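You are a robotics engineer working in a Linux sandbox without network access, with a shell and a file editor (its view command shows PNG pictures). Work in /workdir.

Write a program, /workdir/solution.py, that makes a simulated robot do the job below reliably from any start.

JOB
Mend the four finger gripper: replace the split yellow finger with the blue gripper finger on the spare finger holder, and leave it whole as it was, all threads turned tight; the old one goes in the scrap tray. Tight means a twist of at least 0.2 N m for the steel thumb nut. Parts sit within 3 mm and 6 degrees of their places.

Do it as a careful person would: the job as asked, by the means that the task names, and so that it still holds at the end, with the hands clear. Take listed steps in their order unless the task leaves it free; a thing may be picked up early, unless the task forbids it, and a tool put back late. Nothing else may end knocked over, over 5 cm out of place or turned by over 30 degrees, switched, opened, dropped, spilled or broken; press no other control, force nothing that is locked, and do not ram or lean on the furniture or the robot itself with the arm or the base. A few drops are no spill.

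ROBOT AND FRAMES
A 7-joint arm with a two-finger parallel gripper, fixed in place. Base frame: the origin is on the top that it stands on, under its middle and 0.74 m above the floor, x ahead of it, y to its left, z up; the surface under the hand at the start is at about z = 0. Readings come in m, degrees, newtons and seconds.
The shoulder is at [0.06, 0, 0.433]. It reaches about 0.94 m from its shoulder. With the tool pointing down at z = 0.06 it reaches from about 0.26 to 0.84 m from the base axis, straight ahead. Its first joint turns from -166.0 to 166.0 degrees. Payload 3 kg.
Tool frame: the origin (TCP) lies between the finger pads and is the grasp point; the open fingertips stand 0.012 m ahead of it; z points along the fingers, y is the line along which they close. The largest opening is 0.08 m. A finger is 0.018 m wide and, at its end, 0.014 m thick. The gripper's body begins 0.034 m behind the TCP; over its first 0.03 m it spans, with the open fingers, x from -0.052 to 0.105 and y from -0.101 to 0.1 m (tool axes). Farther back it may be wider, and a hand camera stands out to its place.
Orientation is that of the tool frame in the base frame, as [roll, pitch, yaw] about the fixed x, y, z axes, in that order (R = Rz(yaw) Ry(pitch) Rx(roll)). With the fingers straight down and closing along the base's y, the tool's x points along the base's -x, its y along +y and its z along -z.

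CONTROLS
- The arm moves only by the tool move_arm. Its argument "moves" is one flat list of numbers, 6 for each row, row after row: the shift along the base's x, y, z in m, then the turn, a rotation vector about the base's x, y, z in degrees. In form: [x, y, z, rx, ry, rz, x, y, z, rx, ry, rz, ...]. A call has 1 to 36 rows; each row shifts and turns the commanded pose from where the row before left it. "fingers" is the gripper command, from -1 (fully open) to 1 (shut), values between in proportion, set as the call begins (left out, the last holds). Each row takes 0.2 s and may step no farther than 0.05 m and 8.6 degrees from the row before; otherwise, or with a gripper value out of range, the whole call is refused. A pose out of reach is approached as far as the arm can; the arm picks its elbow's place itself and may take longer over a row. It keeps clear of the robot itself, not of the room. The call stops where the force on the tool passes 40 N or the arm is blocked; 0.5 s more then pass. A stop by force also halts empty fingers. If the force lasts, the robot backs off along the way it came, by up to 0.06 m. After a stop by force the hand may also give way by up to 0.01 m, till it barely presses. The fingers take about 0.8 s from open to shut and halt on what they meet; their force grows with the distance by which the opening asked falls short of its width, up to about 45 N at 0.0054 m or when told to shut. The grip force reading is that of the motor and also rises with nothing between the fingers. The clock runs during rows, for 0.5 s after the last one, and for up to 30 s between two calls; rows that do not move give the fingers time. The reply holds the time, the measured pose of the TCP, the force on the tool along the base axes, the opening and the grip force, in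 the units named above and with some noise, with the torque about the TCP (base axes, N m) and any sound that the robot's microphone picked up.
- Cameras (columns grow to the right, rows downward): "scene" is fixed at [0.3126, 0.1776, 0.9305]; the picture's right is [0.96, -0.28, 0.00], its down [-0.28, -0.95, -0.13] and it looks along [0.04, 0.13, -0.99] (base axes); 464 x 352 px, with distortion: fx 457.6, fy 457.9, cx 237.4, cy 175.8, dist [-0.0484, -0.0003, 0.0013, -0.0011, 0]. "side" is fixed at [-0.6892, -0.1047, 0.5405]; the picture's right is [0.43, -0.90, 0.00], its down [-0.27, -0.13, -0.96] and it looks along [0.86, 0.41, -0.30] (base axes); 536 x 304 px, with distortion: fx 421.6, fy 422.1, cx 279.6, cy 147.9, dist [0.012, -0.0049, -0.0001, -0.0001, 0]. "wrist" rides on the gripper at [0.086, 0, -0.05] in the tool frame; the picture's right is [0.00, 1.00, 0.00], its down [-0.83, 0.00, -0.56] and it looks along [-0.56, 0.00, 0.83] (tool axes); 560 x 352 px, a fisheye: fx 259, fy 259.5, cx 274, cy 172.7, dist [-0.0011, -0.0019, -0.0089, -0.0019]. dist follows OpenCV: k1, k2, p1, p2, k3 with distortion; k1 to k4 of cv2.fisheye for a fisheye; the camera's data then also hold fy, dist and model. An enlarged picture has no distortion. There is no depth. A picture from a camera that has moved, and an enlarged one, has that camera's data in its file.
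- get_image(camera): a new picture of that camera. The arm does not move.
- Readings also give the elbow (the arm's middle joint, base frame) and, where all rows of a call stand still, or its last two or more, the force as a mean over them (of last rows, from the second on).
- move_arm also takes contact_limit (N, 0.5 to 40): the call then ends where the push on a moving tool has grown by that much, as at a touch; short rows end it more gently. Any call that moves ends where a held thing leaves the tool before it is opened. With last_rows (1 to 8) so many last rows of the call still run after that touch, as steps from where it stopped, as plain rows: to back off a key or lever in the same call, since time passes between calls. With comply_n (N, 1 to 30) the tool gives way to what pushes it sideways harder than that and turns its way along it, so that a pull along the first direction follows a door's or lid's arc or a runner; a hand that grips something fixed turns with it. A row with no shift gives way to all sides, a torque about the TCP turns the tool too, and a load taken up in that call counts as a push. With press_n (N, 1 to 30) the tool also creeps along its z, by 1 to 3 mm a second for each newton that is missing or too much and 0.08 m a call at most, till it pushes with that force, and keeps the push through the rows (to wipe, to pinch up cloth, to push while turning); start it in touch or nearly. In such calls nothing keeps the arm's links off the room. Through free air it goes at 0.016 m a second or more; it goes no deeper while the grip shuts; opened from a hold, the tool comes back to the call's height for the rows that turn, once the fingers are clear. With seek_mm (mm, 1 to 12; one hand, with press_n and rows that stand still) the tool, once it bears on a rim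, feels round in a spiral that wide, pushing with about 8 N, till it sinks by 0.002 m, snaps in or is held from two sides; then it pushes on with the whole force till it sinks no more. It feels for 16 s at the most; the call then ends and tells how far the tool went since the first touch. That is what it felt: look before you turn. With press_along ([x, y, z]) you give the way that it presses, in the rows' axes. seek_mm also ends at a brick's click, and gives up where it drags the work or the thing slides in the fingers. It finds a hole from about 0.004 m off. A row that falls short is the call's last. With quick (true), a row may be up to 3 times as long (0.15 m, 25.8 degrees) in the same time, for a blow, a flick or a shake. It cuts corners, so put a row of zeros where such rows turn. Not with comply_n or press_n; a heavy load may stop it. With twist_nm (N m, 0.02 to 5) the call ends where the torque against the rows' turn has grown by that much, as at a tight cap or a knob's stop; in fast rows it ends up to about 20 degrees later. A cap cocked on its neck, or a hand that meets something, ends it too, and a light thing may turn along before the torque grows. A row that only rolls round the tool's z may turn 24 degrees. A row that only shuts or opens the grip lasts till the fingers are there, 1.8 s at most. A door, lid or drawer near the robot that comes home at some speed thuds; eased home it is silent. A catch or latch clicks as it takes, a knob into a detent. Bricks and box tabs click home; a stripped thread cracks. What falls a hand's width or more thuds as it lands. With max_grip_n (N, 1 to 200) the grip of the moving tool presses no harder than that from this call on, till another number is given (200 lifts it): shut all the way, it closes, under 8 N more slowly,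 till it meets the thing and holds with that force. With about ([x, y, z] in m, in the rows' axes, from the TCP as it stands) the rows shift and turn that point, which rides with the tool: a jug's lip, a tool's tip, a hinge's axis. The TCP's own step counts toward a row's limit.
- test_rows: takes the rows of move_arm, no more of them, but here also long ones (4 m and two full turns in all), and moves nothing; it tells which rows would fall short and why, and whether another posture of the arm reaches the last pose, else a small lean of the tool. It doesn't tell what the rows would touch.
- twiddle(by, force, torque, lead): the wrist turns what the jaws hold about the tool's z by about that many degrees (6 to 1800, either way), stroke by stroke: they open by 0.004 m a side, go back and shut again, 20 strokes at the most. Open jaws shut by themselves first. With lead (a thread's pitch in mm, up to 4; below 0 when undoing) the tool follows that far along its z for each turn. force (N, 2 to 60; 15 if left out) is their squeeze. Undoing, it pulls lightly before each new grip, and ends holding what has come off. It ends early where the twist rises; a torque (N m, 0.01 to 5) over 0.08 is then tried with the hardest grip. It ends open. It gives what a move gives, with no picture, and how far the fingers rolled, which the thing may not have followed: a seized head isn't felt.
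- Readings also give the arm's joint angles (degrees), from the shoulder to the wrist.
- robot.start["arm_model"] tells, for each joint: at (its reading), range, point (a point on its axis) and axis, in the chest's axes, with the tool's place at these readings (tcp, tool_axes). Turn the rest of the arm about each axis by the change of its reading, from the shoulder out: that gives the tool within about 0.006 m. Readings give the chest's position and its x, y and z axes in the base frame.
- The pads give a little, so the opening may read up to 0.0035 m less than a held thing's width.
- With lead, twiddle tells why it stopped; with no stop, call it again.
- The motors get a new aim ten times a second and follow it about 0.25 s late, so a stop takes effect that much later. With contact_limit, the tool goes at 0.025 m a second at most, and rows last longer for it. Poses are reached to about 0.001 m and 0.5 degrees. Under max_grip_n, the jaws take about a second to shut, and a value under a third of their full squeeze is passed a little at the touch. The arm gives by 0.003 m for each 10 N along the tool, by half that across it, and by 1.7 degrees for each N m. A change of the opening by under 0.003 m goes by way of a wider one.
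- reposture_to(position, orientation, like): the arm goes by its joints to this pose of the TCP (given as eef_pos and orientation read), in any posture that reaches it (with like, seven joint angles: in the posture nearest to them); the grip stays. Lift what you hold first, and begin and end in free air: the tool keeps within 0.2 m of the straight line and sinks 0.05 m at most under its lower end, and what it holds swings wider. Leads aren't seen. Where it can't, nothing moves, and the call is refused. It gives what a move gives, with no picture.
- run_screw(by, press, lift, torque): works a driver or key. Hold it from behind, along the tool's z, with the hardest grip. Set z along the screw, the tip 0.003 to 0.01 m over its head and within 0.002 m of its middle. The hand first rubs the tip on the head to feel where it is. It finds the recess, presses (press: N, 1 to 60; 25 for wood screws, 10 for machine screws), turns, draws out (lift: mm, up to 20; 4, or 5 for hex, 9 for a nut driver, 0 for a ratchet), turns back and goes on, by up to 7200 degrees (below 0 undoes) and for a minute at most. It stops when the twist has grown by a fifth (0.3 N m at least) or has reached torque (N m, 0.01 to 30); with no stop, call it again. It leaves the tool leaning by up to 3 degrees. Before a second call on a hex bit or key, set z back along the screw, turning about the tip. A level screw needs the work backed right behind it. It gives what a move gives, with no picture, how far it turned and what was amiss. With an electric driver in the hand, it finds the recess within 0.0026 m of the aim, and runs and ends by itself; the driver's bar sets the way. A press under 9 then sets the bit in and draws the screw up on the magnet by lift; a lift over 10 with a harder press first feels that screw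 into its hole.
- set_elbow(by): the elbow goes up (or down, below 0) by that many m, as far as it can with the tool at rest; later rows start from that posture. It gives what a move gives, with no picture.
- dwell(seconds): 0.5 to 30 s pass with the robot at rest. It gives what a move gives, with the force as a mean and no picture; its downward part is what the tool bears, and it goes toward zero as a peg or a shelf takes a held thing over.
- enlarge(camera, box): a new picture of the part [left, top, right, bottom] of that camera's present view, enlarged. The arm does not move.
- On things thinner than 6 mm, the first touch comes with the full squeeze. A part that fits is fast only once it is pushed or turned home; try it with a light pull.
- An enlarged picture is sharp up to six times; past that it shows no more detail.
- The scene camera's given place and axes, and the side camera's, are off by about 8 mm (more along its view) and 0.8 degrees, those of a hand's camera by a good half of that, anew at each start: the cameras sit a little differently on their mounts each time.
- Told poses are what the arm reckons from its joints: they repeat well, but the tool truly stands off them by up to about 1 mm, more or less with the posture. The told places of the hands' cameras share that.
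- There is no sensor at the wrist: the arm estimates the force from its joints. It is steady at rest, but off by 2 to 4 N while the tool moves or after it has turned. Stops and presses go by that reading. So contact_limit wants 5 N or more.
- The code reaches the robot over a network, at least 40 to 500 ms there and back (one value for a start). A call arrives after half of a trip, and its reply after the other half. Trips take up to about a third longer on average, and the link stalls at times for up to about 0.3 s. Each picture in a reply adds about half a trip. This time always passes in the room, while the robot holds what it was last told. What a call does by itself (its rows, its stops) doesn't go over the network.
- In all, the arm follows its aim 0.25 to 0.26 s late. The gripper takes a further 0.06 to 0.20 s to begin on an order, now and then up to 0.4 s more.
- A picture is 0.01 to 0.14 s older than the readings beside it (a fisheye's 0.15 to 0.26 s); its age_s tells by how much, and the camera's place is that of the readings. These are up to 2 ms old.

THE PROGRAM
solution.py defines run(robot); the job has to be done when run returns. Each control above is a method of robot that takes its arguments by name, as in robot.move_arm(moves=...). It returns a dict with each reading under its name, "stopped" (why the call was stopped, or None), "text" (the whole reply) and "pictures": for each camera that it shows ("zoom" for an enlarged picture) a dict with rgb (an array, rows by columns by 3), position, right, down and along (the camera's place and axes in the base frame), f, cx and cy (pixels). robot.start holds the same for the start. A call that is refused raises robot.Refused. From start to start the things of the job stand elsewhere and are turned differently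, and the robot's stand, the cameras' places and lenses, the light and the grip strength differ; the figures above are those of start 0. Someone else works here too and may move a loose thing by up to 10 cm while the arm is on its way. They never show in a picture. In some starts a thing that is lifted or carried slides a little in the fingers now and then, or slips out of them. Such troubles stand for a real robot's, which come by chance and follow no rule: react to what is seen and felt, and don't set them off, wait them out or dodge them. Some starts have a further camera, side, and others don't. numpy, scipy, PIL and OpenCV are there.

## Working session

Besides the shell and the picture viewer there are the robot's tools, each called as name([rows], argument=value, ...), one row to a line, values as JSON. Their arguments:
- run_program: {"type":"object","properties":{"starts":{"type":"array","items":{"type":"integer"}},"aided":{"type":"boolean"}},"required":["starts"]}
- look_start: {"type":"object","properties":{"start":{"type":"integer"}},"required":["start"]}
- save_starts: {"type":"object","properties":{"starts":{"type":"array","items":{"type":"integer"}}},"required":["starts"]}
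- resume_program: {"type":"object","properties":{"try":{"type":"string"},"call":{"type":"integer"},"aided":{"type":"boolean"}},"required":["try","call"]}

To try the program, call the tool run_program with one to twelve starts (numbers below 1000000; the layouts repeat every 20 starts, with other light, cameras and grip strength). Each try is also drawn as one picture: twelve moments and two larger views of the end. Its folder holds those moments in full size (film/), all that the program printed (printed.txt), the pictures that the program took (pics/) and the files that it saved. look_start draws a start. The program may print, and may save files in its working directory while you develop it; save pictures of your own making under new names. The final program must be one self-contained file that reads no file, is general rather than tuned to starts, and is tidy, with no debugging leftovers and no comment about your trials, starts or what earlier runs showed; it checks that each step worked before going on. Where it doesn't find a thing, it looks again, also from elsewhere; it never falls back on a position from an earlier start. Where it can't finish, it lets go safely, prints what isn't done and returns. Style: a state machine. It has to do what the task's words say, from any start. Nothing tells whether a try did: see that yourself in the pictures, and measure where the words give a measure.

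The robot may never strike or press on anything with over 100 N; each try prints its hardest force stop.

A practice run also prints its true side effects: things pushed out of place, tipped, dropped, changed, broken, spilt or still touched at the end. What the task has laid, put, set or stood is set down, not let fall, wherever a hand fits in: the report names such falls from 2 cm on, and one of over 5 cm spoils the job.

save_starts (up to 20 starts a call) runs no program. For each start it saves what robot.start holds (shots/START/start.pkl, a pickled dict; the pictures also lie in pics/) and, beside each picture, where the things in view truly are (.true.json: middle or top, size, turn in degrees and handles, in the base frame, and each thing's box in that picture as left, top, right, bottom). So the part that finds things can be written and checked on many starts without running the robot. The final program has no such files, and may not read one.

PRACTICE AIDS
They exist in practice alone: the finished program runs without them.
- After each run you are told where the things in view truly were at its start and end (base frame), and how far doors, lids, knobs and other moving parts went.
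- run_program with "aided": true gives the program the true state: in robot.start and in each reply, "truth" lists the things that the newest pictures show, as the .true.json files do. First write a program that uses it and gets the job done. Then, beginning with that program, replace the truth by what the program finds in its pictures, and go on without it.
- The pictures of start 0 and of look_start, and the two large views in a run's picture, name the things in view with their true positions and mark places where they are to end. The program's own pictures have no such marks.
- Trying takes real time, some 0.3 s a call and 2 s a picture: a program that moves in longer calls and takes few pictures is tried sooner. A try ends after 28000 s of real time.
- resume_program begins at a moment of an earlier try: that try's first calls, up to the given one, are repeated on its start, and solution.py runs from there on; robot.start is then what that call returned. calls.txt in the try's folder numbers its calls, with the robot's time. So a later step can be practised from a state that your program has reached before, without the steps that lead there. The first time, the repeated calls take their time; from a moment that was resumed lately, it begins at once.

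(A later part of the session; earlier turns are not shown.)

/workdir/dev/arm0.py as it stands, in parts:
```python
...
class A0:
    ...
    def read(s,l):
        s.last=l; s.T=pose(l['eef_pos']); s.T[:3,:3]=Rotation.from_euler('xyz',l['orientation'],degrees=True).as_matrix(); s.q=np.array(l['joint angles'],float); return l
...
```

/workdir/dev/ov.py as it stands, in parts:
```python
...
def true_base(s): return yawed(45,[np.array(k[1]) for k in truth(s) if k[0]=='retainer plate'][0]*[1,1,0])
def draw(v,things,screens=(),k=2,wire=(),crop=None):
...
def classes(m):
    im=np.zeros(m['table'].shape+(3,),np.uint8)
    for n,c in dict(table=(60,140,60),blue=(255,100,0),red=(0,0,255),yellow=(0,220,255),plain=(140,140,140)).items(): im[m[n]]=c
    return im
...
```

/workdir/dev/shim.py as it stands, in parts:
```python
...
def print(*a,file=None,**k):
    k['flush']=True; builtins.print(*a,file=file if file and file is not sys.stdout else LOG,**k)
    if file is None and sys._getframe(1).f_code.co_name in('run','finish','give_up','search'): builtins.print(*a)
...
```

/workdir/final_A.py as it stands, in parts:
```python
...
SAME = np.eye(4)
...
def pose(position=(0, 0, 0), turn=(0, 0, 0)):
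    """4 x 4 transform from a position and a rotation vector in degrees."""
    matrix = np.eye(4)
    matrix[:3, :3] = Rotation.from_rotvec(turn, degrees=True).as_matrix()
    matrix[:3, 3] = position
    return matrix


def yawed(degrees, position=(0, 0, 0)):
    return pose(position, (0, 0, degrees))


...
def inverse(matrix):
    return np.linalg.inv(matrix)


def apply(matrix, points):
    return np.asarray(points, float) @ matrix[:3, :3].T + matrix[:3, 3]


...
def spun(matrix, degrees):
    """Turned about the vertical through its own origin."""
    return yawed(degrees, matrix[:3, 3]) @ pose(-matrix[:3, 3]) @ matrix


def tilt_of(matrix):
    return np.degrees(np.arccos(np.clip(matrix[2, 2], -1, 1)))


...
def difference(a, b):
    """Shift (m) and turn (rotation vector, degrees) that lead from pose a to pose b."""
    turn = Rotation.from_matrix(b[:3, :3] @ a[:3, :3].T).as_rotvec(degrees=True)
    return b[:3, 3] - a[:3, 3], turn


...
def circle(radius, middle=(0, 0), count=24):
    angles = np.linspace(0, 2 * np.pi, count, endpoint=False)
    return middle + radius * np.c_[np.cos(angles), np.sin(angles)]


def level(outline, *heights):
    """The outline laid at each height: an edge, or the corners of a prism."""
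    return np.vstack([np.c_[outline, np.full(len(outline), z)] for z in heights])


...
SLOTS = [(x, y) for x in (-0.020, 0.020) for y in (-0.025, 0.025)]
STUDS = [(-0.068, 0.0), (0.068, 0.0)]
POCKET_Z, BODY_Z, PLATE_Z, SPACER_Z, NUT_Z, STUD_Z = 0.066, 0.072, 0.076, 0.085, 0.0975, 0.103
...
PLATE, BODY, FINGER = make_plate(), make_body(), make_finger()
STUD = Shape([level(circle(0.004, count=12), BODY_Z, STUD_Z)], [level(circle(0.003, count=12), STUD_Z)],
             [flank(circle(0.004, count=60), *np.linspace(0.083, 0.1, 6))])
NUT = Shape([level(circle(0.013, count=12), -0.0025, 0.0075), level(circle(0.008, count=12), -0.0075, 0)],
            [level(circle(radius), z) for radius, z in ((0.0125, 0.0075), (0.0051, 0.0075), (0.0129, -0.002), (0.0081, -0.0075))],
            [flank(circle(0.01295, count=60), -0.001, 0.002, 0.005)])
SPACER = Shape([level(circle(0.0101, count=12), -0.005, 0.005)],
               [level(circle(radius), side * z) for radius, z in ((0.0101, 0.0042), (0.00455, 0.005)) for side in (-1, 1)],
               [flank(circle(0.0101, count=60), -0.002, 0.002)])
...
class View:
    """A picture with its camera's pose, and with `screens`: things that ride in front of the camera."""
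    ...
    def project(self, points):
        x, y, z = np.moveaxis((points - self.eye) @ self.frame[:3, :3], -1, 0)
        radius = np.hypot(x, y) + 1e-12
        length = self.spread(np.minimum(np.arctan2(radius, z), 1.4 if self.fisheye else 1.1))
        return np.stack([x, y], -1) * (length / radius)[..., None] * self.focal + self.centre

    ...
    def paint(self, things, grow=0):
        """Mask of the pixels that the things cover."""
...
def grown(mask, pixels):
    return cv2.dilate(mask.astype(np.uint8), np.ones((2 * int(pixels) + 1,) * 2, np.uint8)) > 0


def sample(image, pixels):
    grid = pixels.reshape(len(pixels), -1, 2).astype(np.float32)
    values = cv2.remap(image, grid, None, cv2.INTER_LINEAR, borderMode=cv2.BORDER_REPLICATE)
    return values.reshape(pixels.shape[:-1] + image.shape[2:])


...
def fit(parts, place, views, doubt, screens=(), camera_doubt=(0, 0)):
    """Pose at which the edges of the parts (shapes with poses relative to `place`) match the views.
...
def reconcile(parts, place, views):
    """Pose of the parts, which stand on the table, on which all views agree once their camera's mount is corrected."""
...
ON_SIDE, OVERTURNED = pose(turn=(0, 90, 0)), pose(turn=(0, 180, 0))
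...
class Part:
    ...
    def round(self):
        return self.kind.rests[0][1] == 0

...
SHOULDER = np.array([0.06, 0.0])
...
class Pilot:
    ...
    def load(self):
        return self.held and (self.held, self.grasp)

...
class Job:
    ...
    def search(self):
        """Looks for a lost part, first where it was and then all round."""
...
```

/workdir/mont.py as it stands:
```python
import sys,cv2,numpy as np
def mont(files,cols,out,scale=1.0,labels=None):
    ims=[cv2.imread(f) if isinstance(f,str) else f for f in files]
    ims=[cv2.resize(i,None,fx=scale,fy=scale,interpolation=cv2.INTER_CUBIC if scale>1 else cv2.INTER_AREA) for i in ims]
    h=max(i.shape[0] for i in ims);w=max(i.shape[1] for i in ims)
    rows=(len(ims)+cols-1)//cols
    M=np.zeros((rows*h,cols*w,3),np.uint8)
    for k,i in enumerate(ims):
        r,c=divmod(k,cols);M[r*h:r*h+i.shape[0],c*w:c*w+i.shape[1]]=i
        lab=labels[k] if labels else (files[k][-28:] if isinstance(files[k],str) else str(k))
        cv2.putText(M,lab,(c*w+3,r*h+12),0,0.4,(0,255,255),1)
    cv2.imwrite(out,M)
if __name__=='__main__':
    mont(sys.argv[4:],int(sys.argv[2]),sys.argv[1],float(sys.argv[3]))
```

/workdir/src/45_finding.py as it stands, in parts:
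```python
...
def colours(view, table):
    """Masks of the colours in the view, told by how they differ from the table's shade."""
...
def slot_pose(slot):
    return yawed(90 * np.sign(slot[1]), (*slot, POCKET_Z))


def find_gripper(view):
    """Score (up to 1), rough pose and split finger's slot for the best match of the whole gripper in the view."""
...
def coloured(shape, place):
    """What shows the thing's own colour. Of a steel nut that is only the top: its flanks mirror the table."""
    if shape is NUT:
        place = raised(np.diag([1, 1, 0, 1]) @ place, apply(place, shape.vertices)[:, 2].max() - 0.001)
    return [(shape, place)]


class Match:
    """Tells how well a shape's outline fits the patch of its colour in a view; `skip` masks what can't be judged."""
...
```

View /workdir/v/a.png

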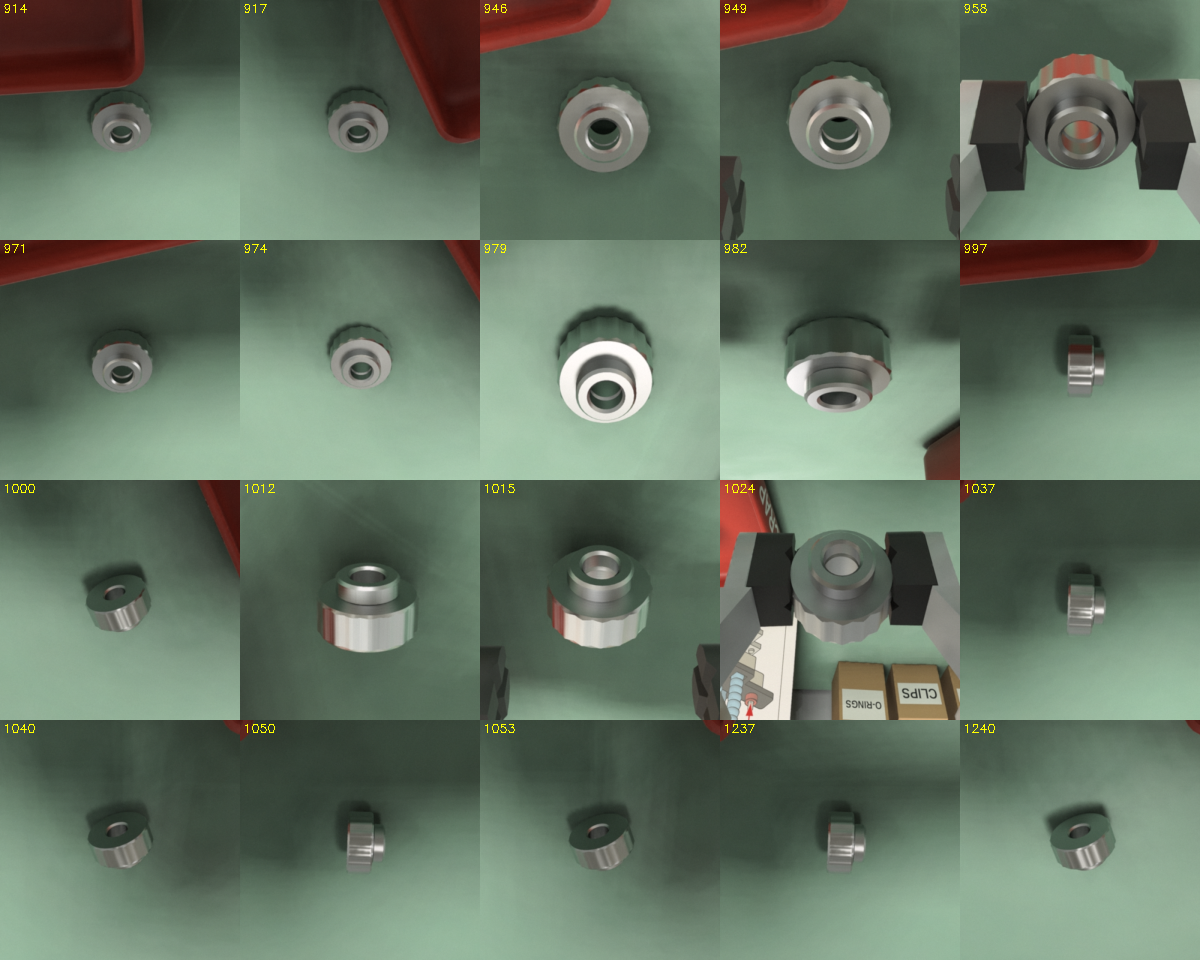

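View /workdir/v/b.png

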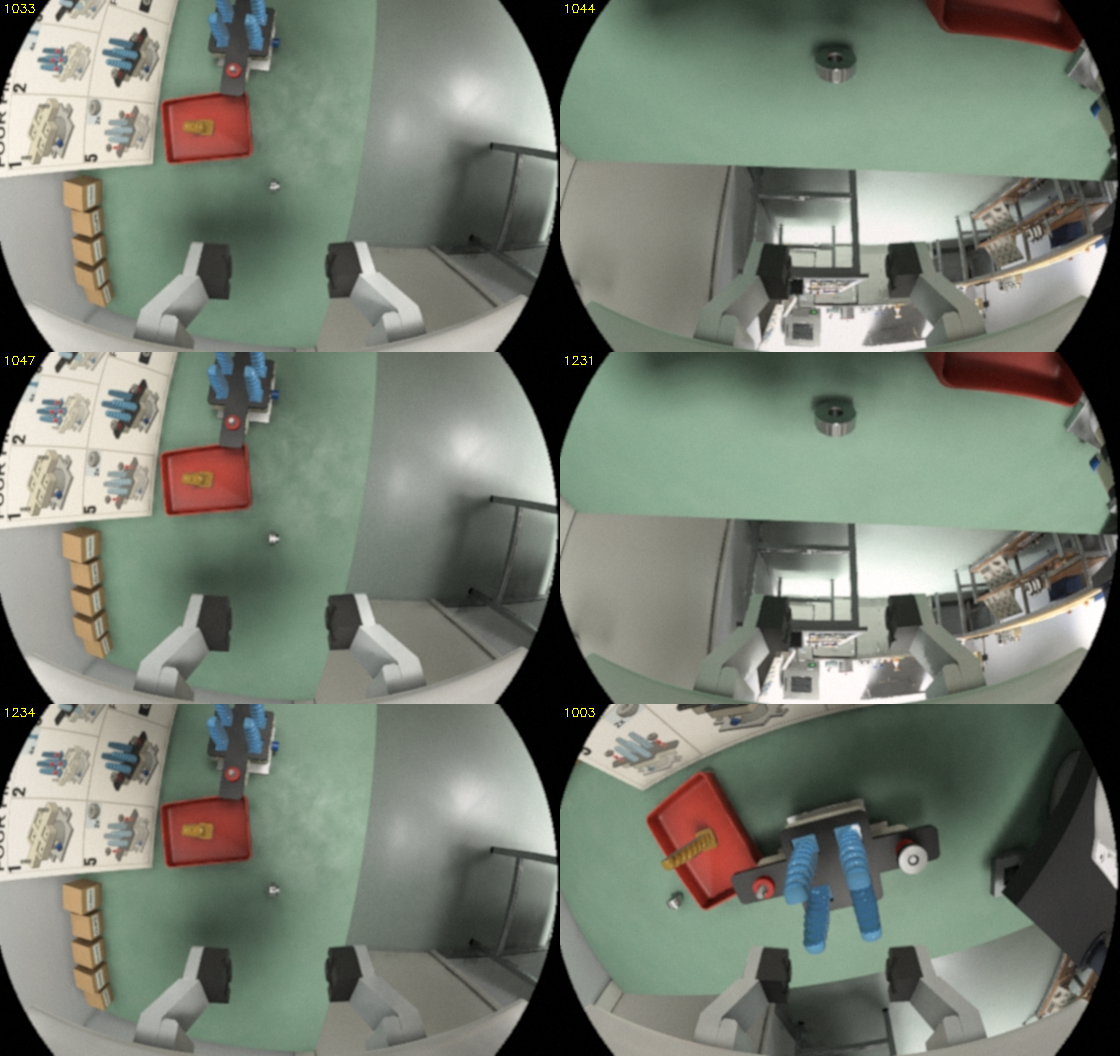

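View /workdir/v/c.png

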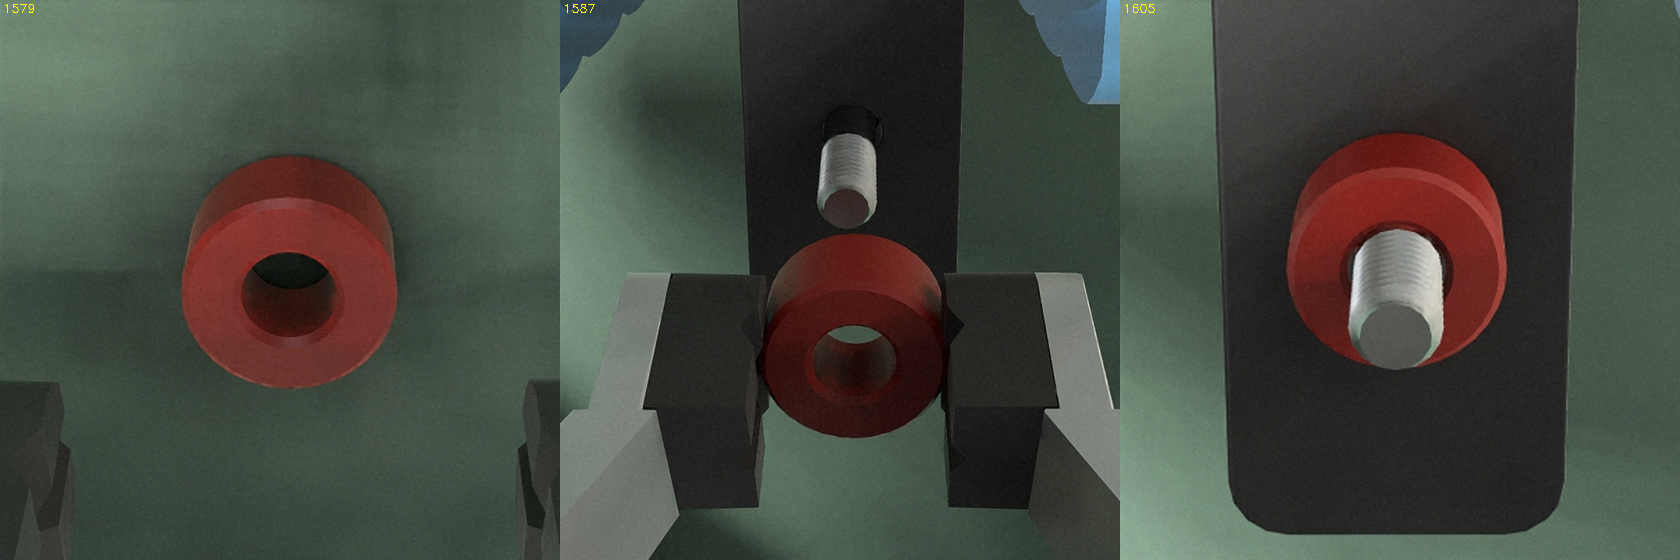

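```bash
cd /workdir && ls runs/055_start543/pics/*.png | sed 's/.*\///' | sort -n | head -16 | tr '\n' ' '; cat runs/055_start543/pics/003_wrist.json; cat > dev/rp.py <<'E'
# offline views from a final run's pictures
exec(open('dev/ov.py').read())
import os
def PV(run,n,corr=SAME):
    f=glob.glob(f'{run}/pics/%03d_*.png'%n)[0]; d=json.load(open(f[:-4]+'.json')); d['rgb']=cv2.imread(f)[...,::-1].copy()
    if 'wrist' in f and 'model' not in d:
        s=json.load(open(sorted(glob.glob(f'{run}/pics/*_wrist.json'))[0])); d={**s,**d}
    v=View(d); v.frame=v.frame@corr; v.n=n; return v
def calib(run):
    ns=sorted(int(os.path.basename(f).split('_')[0]) for f in glob.glob(f'{run}/pics/*_wrist.png')); ns=[n for n in ns if n>0]
    first=PV(run,ns[0]); sc,base,split=find_gripper(first)
    views=[PV(run,n) for n in ns[5:9]]; told=views[-1].frame.copy()
    group=[(BODY,SAME)]+[(FINGER,slot_pose(s)) for s in SLOTS]+[(PLATE,pose((0,0,PLATE_Z)))]+[(sh,pose((*s,z))) for s in STUDS for sh,z in((SPACER,SPACER_Z),(NUT,NUT_Z))]
    base=reconcile(group,base,views); return base,inverse(told)@views[-1].frame,ns
E
cat > t103.py <<'E'
exec(open('dev/rp.py').read())
run='runs/055_start543'; base,corr,ns=calib(run); print(base,corr,ns[:10])
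pickle.dump((base,corr),open('c543.pkl','wb'))
v=PV(run,1605,corr)
st=min(STUDS,key=lambda s:np.linalg.norm(apply(base,(*s,0))[:2]-SHOULDER)); seat=base@pose((*st,SPACER_Z))
things=[(BODY,base),(PLATE,base@pose((0,0,PLATE_Z)))]+[(STUD,base@pose((*s,0))) for s in STUDS]
ims=[]
for turn in (0,45,90,180):
  for d in [(0,0,0),(.0005,0,0),(0,.0005,0),(-.0005,-.0005,0)]:
    P,q=fit([(SPACER,SAME)],pose(d)@spun(seat,turn),[v],(0.0005,0.0005,0.003,0.3,0.3,0),things); print(turn,d,q,(P-seat)[:3,3]*1000,tilt_of(P))
mont([draw(v,[(SPACER,seat)]+things,k=1),draw(v,[(SPACER,P)],things,k=1)],2,'v/c.png')
E
python3 t103.py
```

```text
000_scene.png 000_side.png 000_wrist.png 004_wrist.png 008_wrist.png 012_wrist.png 016_wrist.png 020_wrist.png 024_wrist.png 028_wrist.png 032_wrist.png 036_wrist.png 040_zoom.png 044_zoom.png 048_zoom.png 052_zoom.png [[ 0.7085 -0.7057  0.      0.3365]
 [ 0.7057  0.7085  0.      0.2154]
 [ 0.      0.      1.      0.0012]
 [ 0.      0.      0.      1.    ]] [[ 1.     -0.0004 -0.002   0.0025]
 [ 0.0004  1.     -0.0013  0.0013]
 [ 0.002   0.0013  1.     -0.0079]
 [ 0.      0.      0.      1.    ]] [4, 8, 12, 16, 20, 24, 28, 32, 36, 57]
0 (0, 0, 0) 0.7631578947368421 [-0.0411  0.3403 -3.6406] 0.01404008357254769
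0 (0.0005, 0, 0) 0.75 [ 0.1534  0.5207 -3.0706] 0.00830355537899103
0 (0, 0.0005, 0) 0.825 [ 0.2006  0.9255 -2.1994] 0.02379295924288159
0 (-0.0005, -0.0005, 0) 0.5344827586206896 [-0.8231 -0.3197  0.9348] 0.026538624311897123
45 (0, 0, 0) 0.7692307692307693 [-0.0447  0.3344 -3.6519] 0.013528707141921795
45 (0.0005, 0, 0) 0.7857142857142857 [ 0.1352  0.5287 -3.0694] 0.01214932455439768
45 (0, 0.0005, 0) 0.813953488372093 [ 0.198   0.7944 -2.4332] 0.021236179056906952
45 (-0.0005, -0.0005, 0) 0.5423728813559322 [-0.8097 -0.3072  0.9628] 0.033658269378661905
90 (0, 0, 0) 0.7631578947368421 [-0.0411  0.3403 -3.6406] 0.01404008357254769
90 (0.0005, 0, 0) 0.75 [ 0.1534  0.5207 -3.0706] 0.00830355537899103
90 (0, 0.0005, 0) 0.825 [ 0.2006  0.9255 -2.1994] 0.02379295924288159
90 (-0.0005, -0.0005, 0) 0.5344827586206896 [-0.8231 -0.3197  0.9348] 0.026538624311897123
180 (0, 0, 0) 0.7631578947368421 [-0.0411  0.3403 -3.6406] 0.01404008357254769
180 (0.0005, 0, 0) 0.75 [ 0.1534  0.5207 -3.0706] 0.00830355537899103
180 (0, 0.0005, 0) 0.825 [ 0.2006  0.9255 -2.1994] 0.02379295924288159
180 (-0.0005, -0.0005, 0) 0.5344827586206896 [-0.8231 -0.3197  0.9348] 0.026538624311897123cat: runs/055_start543/pics/003_wrist.json: No such file or directory
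```

View /workdir/v/c.png

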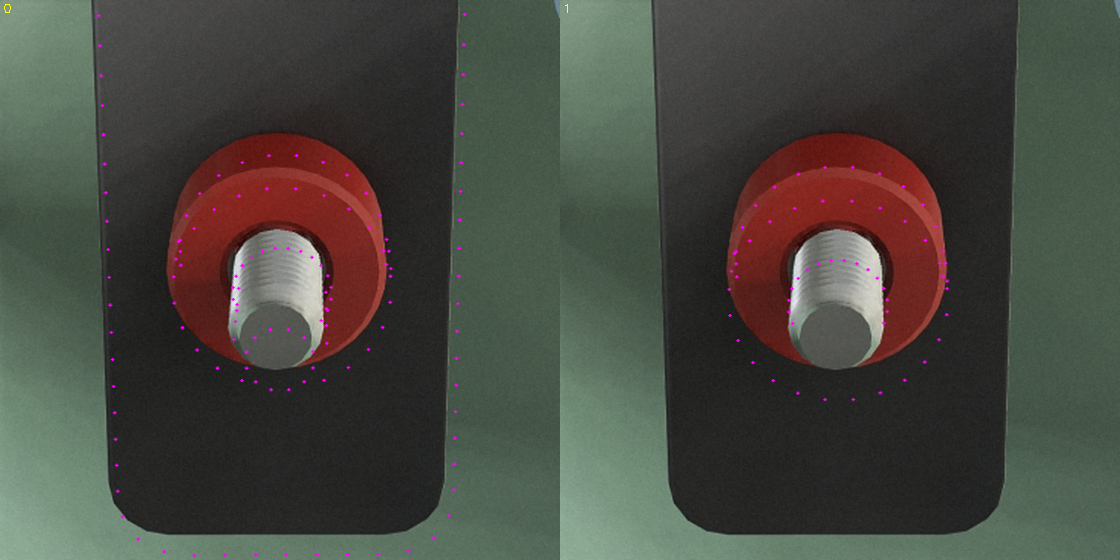

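```bash
cd /workdir && python3 - <<'E'
import glob,re,numpy as np,collections
D=collections.defaultdict(list)
for f in sorted(glob.glob('runs/05[0-2]_*/log.txt'))+sorted(glob.glob('runs/04*/log.txt')):
    st=None;prev=None
    for l in open(f):
        m=re.search(r'\[\d+ t\d+ cpu\d+\] (\w+) ([a-z ]*)',l)
        if m: prev,st=st,(m[1],m[2].strip())
        m=re.search(r'fit confirm \[.*?\] q ([\d.]+) \[(.*?)\]',l)
        if m and st[0]=='release' and prev[0] in('insert','tighten'):
            D[st[1]].append([float(m[1]),*map(float,m[2].split())])
for k,v in D.items():
    v=np.array(v); print(k,len(v),'q min %.2f'%v[:,0].min(),'dz',np.percentile(v[:,3],[0,5,50,95,100]).round(1),'xy',np.percentile(np.hypot(v[:,1],v[:,2]),[50,95,100]).round(1))
E
cat > t104.py <<'E'
exec(open('dev/rp.py').read())
run='runs/055_start550'; base,corr,ns=calib(run); pickle.dump((base,corr),open('c550.pkl','wb')); print(base[:3,3],corr[:3,3])
views=[PV(run,n) for n in ns[:5]]
ring = apply(base, level(np.vstack([circle(radius, count=90) for radius in (0.12, 0.14, 0.16)]), 0))
shades = np.vstack([sample(view.shades, view.project(ring)) for view in views])
company = (np.linalg.norm(shades[:, None] - shades[None], axis=2) < 0.04); ts=np.median(shades[company[company.sum(1).argmax()]], 0)
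vs=[PV(run,n,corr) for n in (1037,1040)]
best=max((fit([(NUT,SAME)],pose((0.447,0.511,0.013))@yawed(y)@ON_SIDE,vs,(0.003,0.003,0.001,1.5,1.5,9)) for y in range(0,360,20)),key=lambda r:r[1]); P=best[0]; print(P,best[1])
ims=[]
for n in (1044,1231,1003,1033):
    v=PV(run,n,corr); m=colours(v,ts); inside=~grown(~v.paint(coloured(NUT,P)),2); full=v.paint([(NUT,P)])
    print(n,inside.sum(),m['table'][inside].mean(),m['table'][full].mean(),'support',fit([(NUT,SAME)],P,[v],(0.003,0.003,0,0,0,4))[1],'match',Match(v,NUT,m['plain'],np.zeros_like(full))(P))
    c=v.project(P[:3,3]).astype(int); a=v.rgb[...,::-1].copy(); b=classes(m); b[inside]=b[inside]//2+(100,0,100)
    ims+=[cv2.resize(x[max(0,c[1]-40):c[1]+40,c[0]-40:c[0]+40],None,fx=4,fy=4,interpolation=cv2.INTER_NEAREST) for x in(a,b)]
mont(ims,4,'v/c.png')
E
python3 t104.py
```

```text
spare blue finger 23 q min 0.68 dz [0.7 1.  1.5 1.8 2. ] xy [0.6 1.3 1.4]
retainer plate 23 q min 0.86 dz [-0.2 -0.2  0.2  0.5  0.7] xy [0.3 0.8 1.1]
far spacer 23 q min 0.90 dz [0.7 0.8 1.6 2.2 2.3] xy [0.5 1.  1.1]
near spacer 25 q min 0.52 dz [0.6 0.7 1.7 2.8 3. ] xy [0.6 1.4 1.6]
near thumb nut 23 q min 0.84 dz [0.1 0.1 0.6 1.  1.3] xy [0.5 1.1 1.4]
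far thumb nut 22 q min 0.90 dz [-0.2  0.2  0.6  1.4  1.5] xy [0.5 0.8 1.3]
[0.3349 0.2863 0.0006] [-0.0017  0.0033 -0.0029]
[[ 0.0007  0.6369  0.7709  0.4449]
 [-0.0008  0.7709 -0.6369  0.511 ]
 [-1.     -0.0002  0.001   0.0138]
 [ 0.      0.      0.      1.    ]] 0.6298076923076923
1044 543 0.45119705340699817 0.270509977827051 support 0.7142857142857143 match 0.46270543615676357
1231 500 0.474 0.51818856718634 support 0.7321428571428571 match 0.4425133689839572
1003 27 1.0 1.0 support 0.0 match 0.0
1033 57 0.12280701754385964 0.35664335664335667 support 0.39603960396039606 match 0.5373071895424837
```

View /workdir/v/c.png

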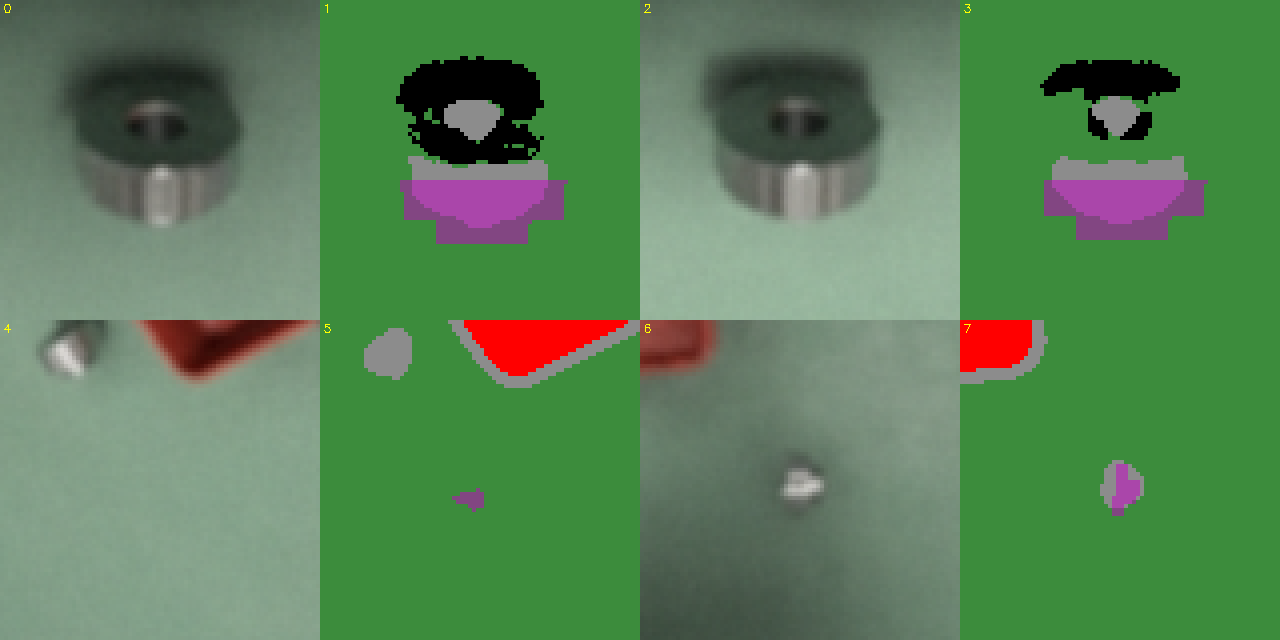

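```bash
cd /workdir && ls runs/055_start543/pics/*.png | sed 's/.*\///' | sort -n | awk -F_ '$1>400 && $1<1480' | sed 's/.png//' | tr '\n' ' '
```

```text
401_wrist 402_zoom 411_wrist 412_zoom 421_zoom 425_wrist 426_zoom 435_wrist 436_zoom 445_zoom 449_wrist 450_wrist 458_wrist 461_wrist 465_wrist 468_wrist 471_wrist 474_wrist 477_wrist 480_wrist 483_wrist 486_wrist 490_wrist 491_wrist 494_wrist 503_wrist 506_zoom 509_zoom 512_wrist 515_wrist 519_wrist 520_zoom 529_wrist 530_zoom 531_zoom 539_zoom 557_wrist 558_zoom 561_zoom 597_zoom 610_zoom 627_wrist 630_zoom 652_zoom 678_wrist 679_zoom 687_zoom 771_zoom 858_zoom 873_zoom 877_wrist 878_zoom 881_wrist 889_wrist 894_wrist 899_wrist 904_wrist 909_wrist 913_wrist 916_wrist 919_wrist 922_wrist 925_wrist 928_wrist 931_wrist 934_wrist 937_wrist 940_wrist 943_wrist 946_wrist 949_wrist 953_wrist 957_wrist 961_wrist 966_wrist 971_wrist 975_wrist 980_wrist 985_wrist 989_wrist 993_wrist 998_wrist 1003_wrist 1008_wrist 1012_wrist 1015_wrist 1018_wrist 1021_wrist 1027_wrist 1031_wrist 1032_wrist 1040_wrist 1043_wrist 1047_wrist 1050_wrist 1053_wrist 1056_wrist 1059_wrist 1062_wrist 1065_wrist 1068_wrist 1071_wrist 1074_wrist 1078_wrist 1081_wrist 1085_wrist 1088_wrist 1091_wrist 1094_wrist 1097_wrist 1100_wrist 1103_wrist 1106_wrist 1109_wrist 1112_wrist 1115_wrist 1118_wrist 1122_wrist 1127_wrist 1132_wrist 1135_wrist 1138_wrist 1142_wrist 1147_wrist 1152_wrist 1156_wrist 1160_wrist 1164_wrist 1167_wrist 1171_wrist 1175_wrist 1179_wrist 1184_wrist 1188_wrist 1193_wrist 1197_wrist 1202_wrist 1206_wrist 1211_wrist 1216_wrist 1221_wrist 1226_wrist 1230_wrist 1235_wrist 1240_wrist 1245_wrist 1249_wrist 1253_wrist 1256_wrist 1259_wrist 1262_wrist 1269_wrist 1273_wrist 1274_wrist 1282_wrist 1285_wrist 1288_wrist 1291_wrist 1294_wrist 1297_wrist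 1300_wrist 1304_wrist 1307_wrist 1310_wrist 1314_wrist 1317_wrist 1321_wrist 1324_wrist 1329_wrist 1333_wrist 1336_wrist 1339_wrist 1342_wrist 1345_wrist 1348_wrist 1351_wrist 1354_wrist 1357_wrist 1360_wrist 1363_wrist 1366_wrist 1371_wrist 1375_wrist 1379_wrist 1384_wrist 1388_wrist 1392_wrist 1398_wrist 1403_wrist 1408_wrist 1413_wrist 1418_wrist 1422_wrist 1425_wrist 1428_wrist 1432_wrist 1437_wrist 1441_wrist 1445_wrist 1450_wrist 1454_wrist 1459_wrist 1463_wrist 1467_wrist 1472_wrist 1476_wrist 
```

```bash
cd /workdir && cat > t105.py <<'E'
exec(open('dev/rp.py').read())
run='runs/055_start543'; base,corr=L('c543.pkl')
ns=[687,771,858,873,878]
ims=[]
for n in ns:
    v=PV(run,n,corr); print(n,v.eye); ims.append(cv2.resize(draw(v,[(BODY,base)],k=1),(420,420),interpolation=cv2.INTER_AREA))
mont(ims,3,'v/c.png',1,[str(n) for n in ns])
import os
for f in sorted(glob.glob(run+'/pics/*_wrist.json'),key=lambda f:int(os.path.basename(f).split('_')[0])):
    n=int(os.path.basename(f).split('_')[0])
    if 870<n<1500: d=json.load(open(f)); print(n,np.round(np.array(d['position'])*1000).astype(int).tolist(),end='; ')
E
python3 t105.py
```

```text
687 [0.2474 0.1648 0.2704]
771 [0.2485 0.1626 0.2702]
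858 [0.2488 0.1592 0.2709]
873 [0.2503 0.1557 0.2795]
878 [0.2635 0.3452 0.2015]
877 [267, 345, 194]; 881 [269, 344, 108]; 889 [326, 205, 281]; 894 [327, 207, 251]; 899 [327, 207, 246]; 904 [328, 207, 244]; 909 [326, 208, 244]; 913 [328, 207, 241]; 916 [328, 207, 236]; 919 [328, 206, 232]; 922 [328, 207, 226]; 925 [328, 207, 221]; 928 [327, 207, 216]; 931 [328, 207, 211]; 934 [328, 207, 207]; 937 [328, 206, 201]; 940 [328, 206, 196]; 943 [328, 207, 191]; 946 [328, 207, 187]; 949 [328, 207, 182]; 953 [328, 206, 177]; 957 [328, 206, 172]; 961 [328, 206, 168]; 966 [329, 206, 168]; 971 [328, 206, 168]; 975 [328, 206, 169]; 980 [328, 206, 168]; 985 [329, 206, 168]; 989 [328, 206, 168]; 993 [328, 206, 169]; 998 [328, 207, 168]; 1003 [328, 206, 168]; 1008 [328, 205, 168]; 1012 [328, 205, 166]; 1015 [328, 205, 161]; 1018 [328, 205, 156]; 1021 [328, 205, 152]; 1027 [328, 205, 212]; 1031 [325, 203, 197]; 1032 [325, 203, 197]; 1040 [327, 203, 158]; 1043 [327, 203, 168]; 1047 [327, 203, 178]; 1050 [327, 202, 188]; 1053 [327, 202, 198]; 1056 [327, 202, 208]; 1059 [327, 202, 218]; 1062 [327, 202, 228]; 1065 [327, 202, 238]; 1068 [327, 202, 247]; 1071 [327, 202, 257]; 1074 [326, 205, 281]; 1078 [326, 204, 247]; 1081 [326, 204, 242]; 1085 [325, 204, 237]; 1088 [326, 204, 232]; 1091 [326, 204, 227]; 1094 [326, 204, 222]; 1097 [326, 204, 217]; 1100 [326, 204, 212]; 1103 [326, 205, 207]; 1106 [326, 204, 202]; 1109 [326, 204, 197]; 1112 [326, 204, 191]; 1115 [325, 205, 186]; 1118 [326, 204, 182]; 1122 [326, 204, 179]; 1127 [324, 205, 178]; 1132 [326, 203, 176]; 1135 [326, 203, 171]; 1138 [326, 203, 165]; 1142 [326, 203, 163]; 1147 [326, 204, 164]; 1152 [326, 203, 163]; 1156 [327, 203, 164]; 1160 [327, 203, 165]; 1164 [326, 204, 164]; 1167 [326, 204, 164]; 1171 [326, 204, 163]; 1175 [326, 204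, 164]; 1179 [326, 204, 166]; 1184 [326, 203, 162]; 1188 [326, 203, 164]; 1193 [326, 203, 164]; 1197 [326, 202, 166]; 1202 [325, 203, 164]; 1206 [326, 202, 163]; 1211 [327, 204, 164]; 1216 [327, 204, 164]; 1221 [327, 204, 165]; 1226 [326, 204, 165]; 1230 [326, 203, 166]; 1235 [326, 204, 166]; 1240 [325, 203, 163]; 1245 [326, 203, 164]; 1249 [326, 203, 166]; 1253 [325, 202, 163]; 1256 [325, 202, 158]; 1259 [325, 202, 152]; 1262 [325, 202, 148]; 1269 [324, 202, 207]; 1273 [327, 202, 197]; 1274 [327, 202, 197]; 1282 [326, 203, 159]; 1285 [326, 203, 169]; 1288 [326, 203, 179]; 1291 [326, 203, 189]; 1294 [326, 203, 199]; 1297 [326, 203, 209]; 1300 [326, 203, 219]; 1304 [326, 202, 229]; 1307 [326, 202, 239]; 1310 [326, 203, 249]; 1314 [326, 203, 258]; 1317 [325, 205, 281]; 1321 [326, 205, 247]; 1324 [325, 205, 242]; 1329 [326, 204, 237]; 1333 [326, 205, 232]; 1336 [326, 205, 227]; 1339 [326, 205, 222]; 1342 [325, 205, 217]; 1345 [326, 205, 212]; 1348 [326, 205, 207]; 1351 [326, 205, 202]; 1354 [326, 205, 197]; 1357 [326, 205, 192]; 1360 [326, 205, 187]; 1363 [326, 205, 182]; 1366 [326, 206, 179]; 1371 [325, 206, 179]; 1375 [327, 204, 176]; 1379 [327, 204, 175]; 1384 [326, 204, 174]; 1388 [326, 204, 176]; 1392 [327, 204, 179]; 1398 [326, 206, 179]; 1403 [326, 206, 179]; 1408 [325, 205, 178]; 1413 [325, 205, 179]; 1418 [324, 204, 179]; 1422 [326, 203, 176]; 1425 [326, 203, 171]; 1428 [326, 203, 166]; 1432 [326, 203, 163]; 1437 [326, 203, 164]; 1441 [326, 203, 164]; 1445 [326, 203, 164]; 1450 [326, 204, 164]; 1454 [326, 203, 165]; 1459 [326, 204, 164]; 1463 [326, 204, 164]; 1467 [326, 204, 165]; 1472 [326, 204, 164]; 1476 [326, 203, 163]; 1481 [326, 203, 164]; 1486 [326, 203, 164]; 1491 [326, 203, 163]; 1496 [327, 203, 160]; 1499 [327, 202, 156]; 
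```

View /workdir/v/c.png

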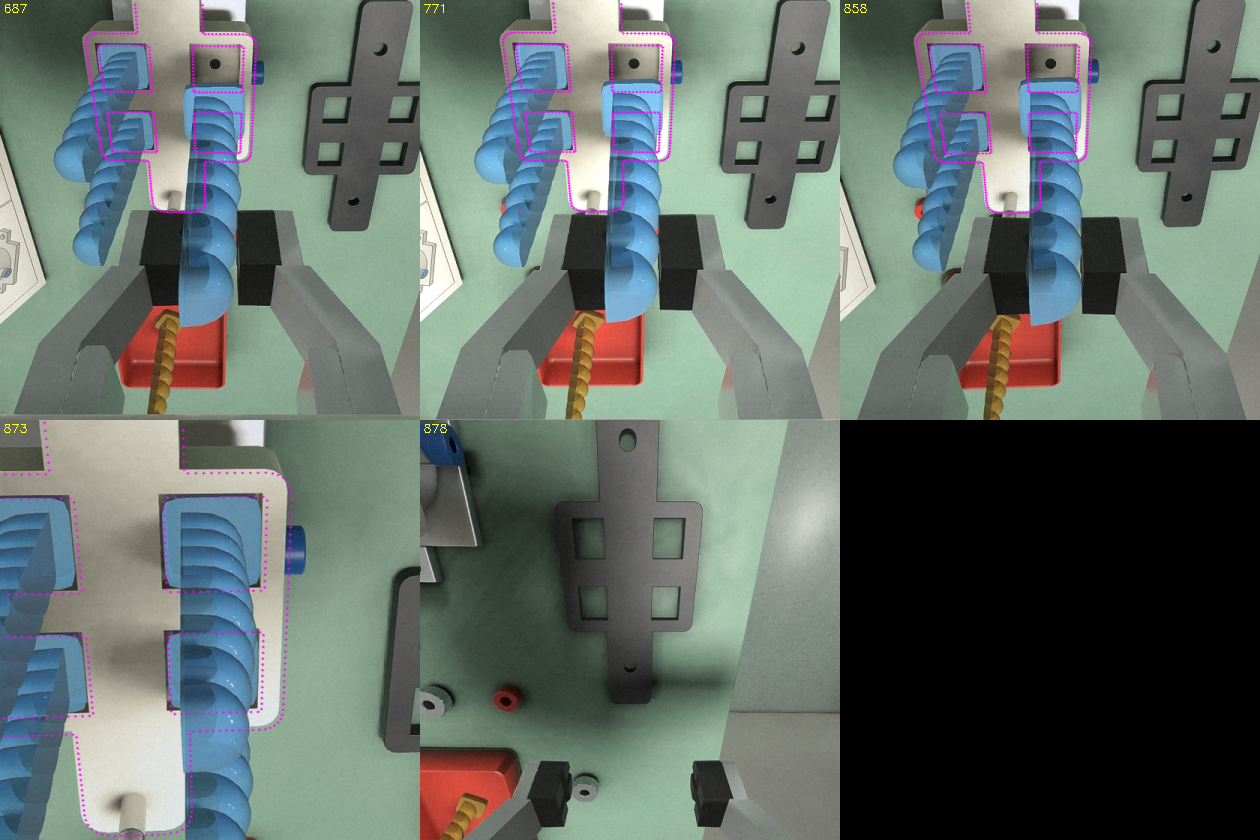

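```bash
cd /workdir && ls runs/055_start543/pics/*.png | sed 's/.*\///' | sort -n | awk -F_ '$1>1490' | sed 's/.png//' | tr '\n' ' '; cat > t106.py <<'E'
exec(open('dev/rp.py').read())
run='runs/055_start543'; base,corr=L('c543.pkl'); print(true_base(543)[:3,3],base[:3,3])
seat=base@pose((0,0,PLATE_Z)); things=[(BODY,base)]+[(STUD,base@pose((*s,0))) for s in STUDS]+[(FINGER,base@slot_pose(s)) for s in SLOTS]
ims=[]
for n in (1027,1032,1269,1274,1506,1507,1508,1509):
    if not glob.glob(f'{run}/pics/{n}_*.png'): continue
    v=PV(run,n,corr)
    P,q=fit([(PLATE,SAME)],seat,[v],(0.001,0.001,0.002,1,1,2),things); s,t=difference(seat,P); print(n,'plate %.2f'%q,s*1000,t)
    G,q=fit([(sh,inverse(seat)@p) for sh,p in things[1:]],seat,[v],(0.002,0.002,0.0007,0,0,0.7),[(PLATE,P)]); print('   guides %.2f'%q,(G-seat)[:3,3]*1000)
    ims.append(draw(v,[(PLATE,seat)]+things[1:],k=2,crop=560))
for n in (687,771,858):
    v=PV(run,n,corr); G,q=fit([(BODY,SAME)],base,[v],(0.002,0.002,0.0007,0,0,0.7),things[3:]); print(n,'body %.2f'%q,(G-base)[:3,3]*1000)
mont(ims[:4:2]+ims[4:],3,'v/c.png')
E
python3 t106.py
```

```text
1491_wrist 1496_wrist 1499_wrist 1502_wrist 1509_wrist 1513_wrist 1514_zoom 1517_zoom 1525_zoom 1542_zoom 1546_wrist 1547_zoom 1551_wrist 1554_zoom 1557_zoom 1575_wrist 1576_zoom 1579_zoom 1587_zoom 1605_zoom [0.336 0.216 0.   ] [0.3365 0.2154 0.0012]
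1027 plate 0.93 [ 0.5546 -1.5803 -0.2453] [-0.2967  0.4451  0.2855]
   guides 0.75 [ 0.8467 -0.5515 -0.1372]
1032 plate 0.92 [ 0.6316 -1.9121 -0.0569] [-0.1901  0.4609  0.356 ]
   guides 0.82 [ 0.8027 -1.0011 -0.1241]
1269 plate 0.88 [ 0.6259 -1.8293  0.0895] [-0.2146  0.563   0.1396]
   guides 0.87 [ 0.8004 -0.6638 -0.0052]
1274 plate 0.90 [ 0.7083 -1.9181  0.0768] [-0.0675  0.5327  0.2011]
   guides 0.82 [ 0.9218 -0.5685 -0.0321]
1509 plate 0.91 [ 1.059  -1.7296 -0.0186] [-0.1534  0.4096  0.0386]
   guides 0.76 [ 0.7161 -0.0582 -0.1867]
687 body 0.91 [ 0.2673 -2.0213 -0.0548]
771 body 0.90 [ 0.3125 -1.8178 -0.056 ]
858 body 0.88 [ 0.1229 -1.635  -0.0909]
```

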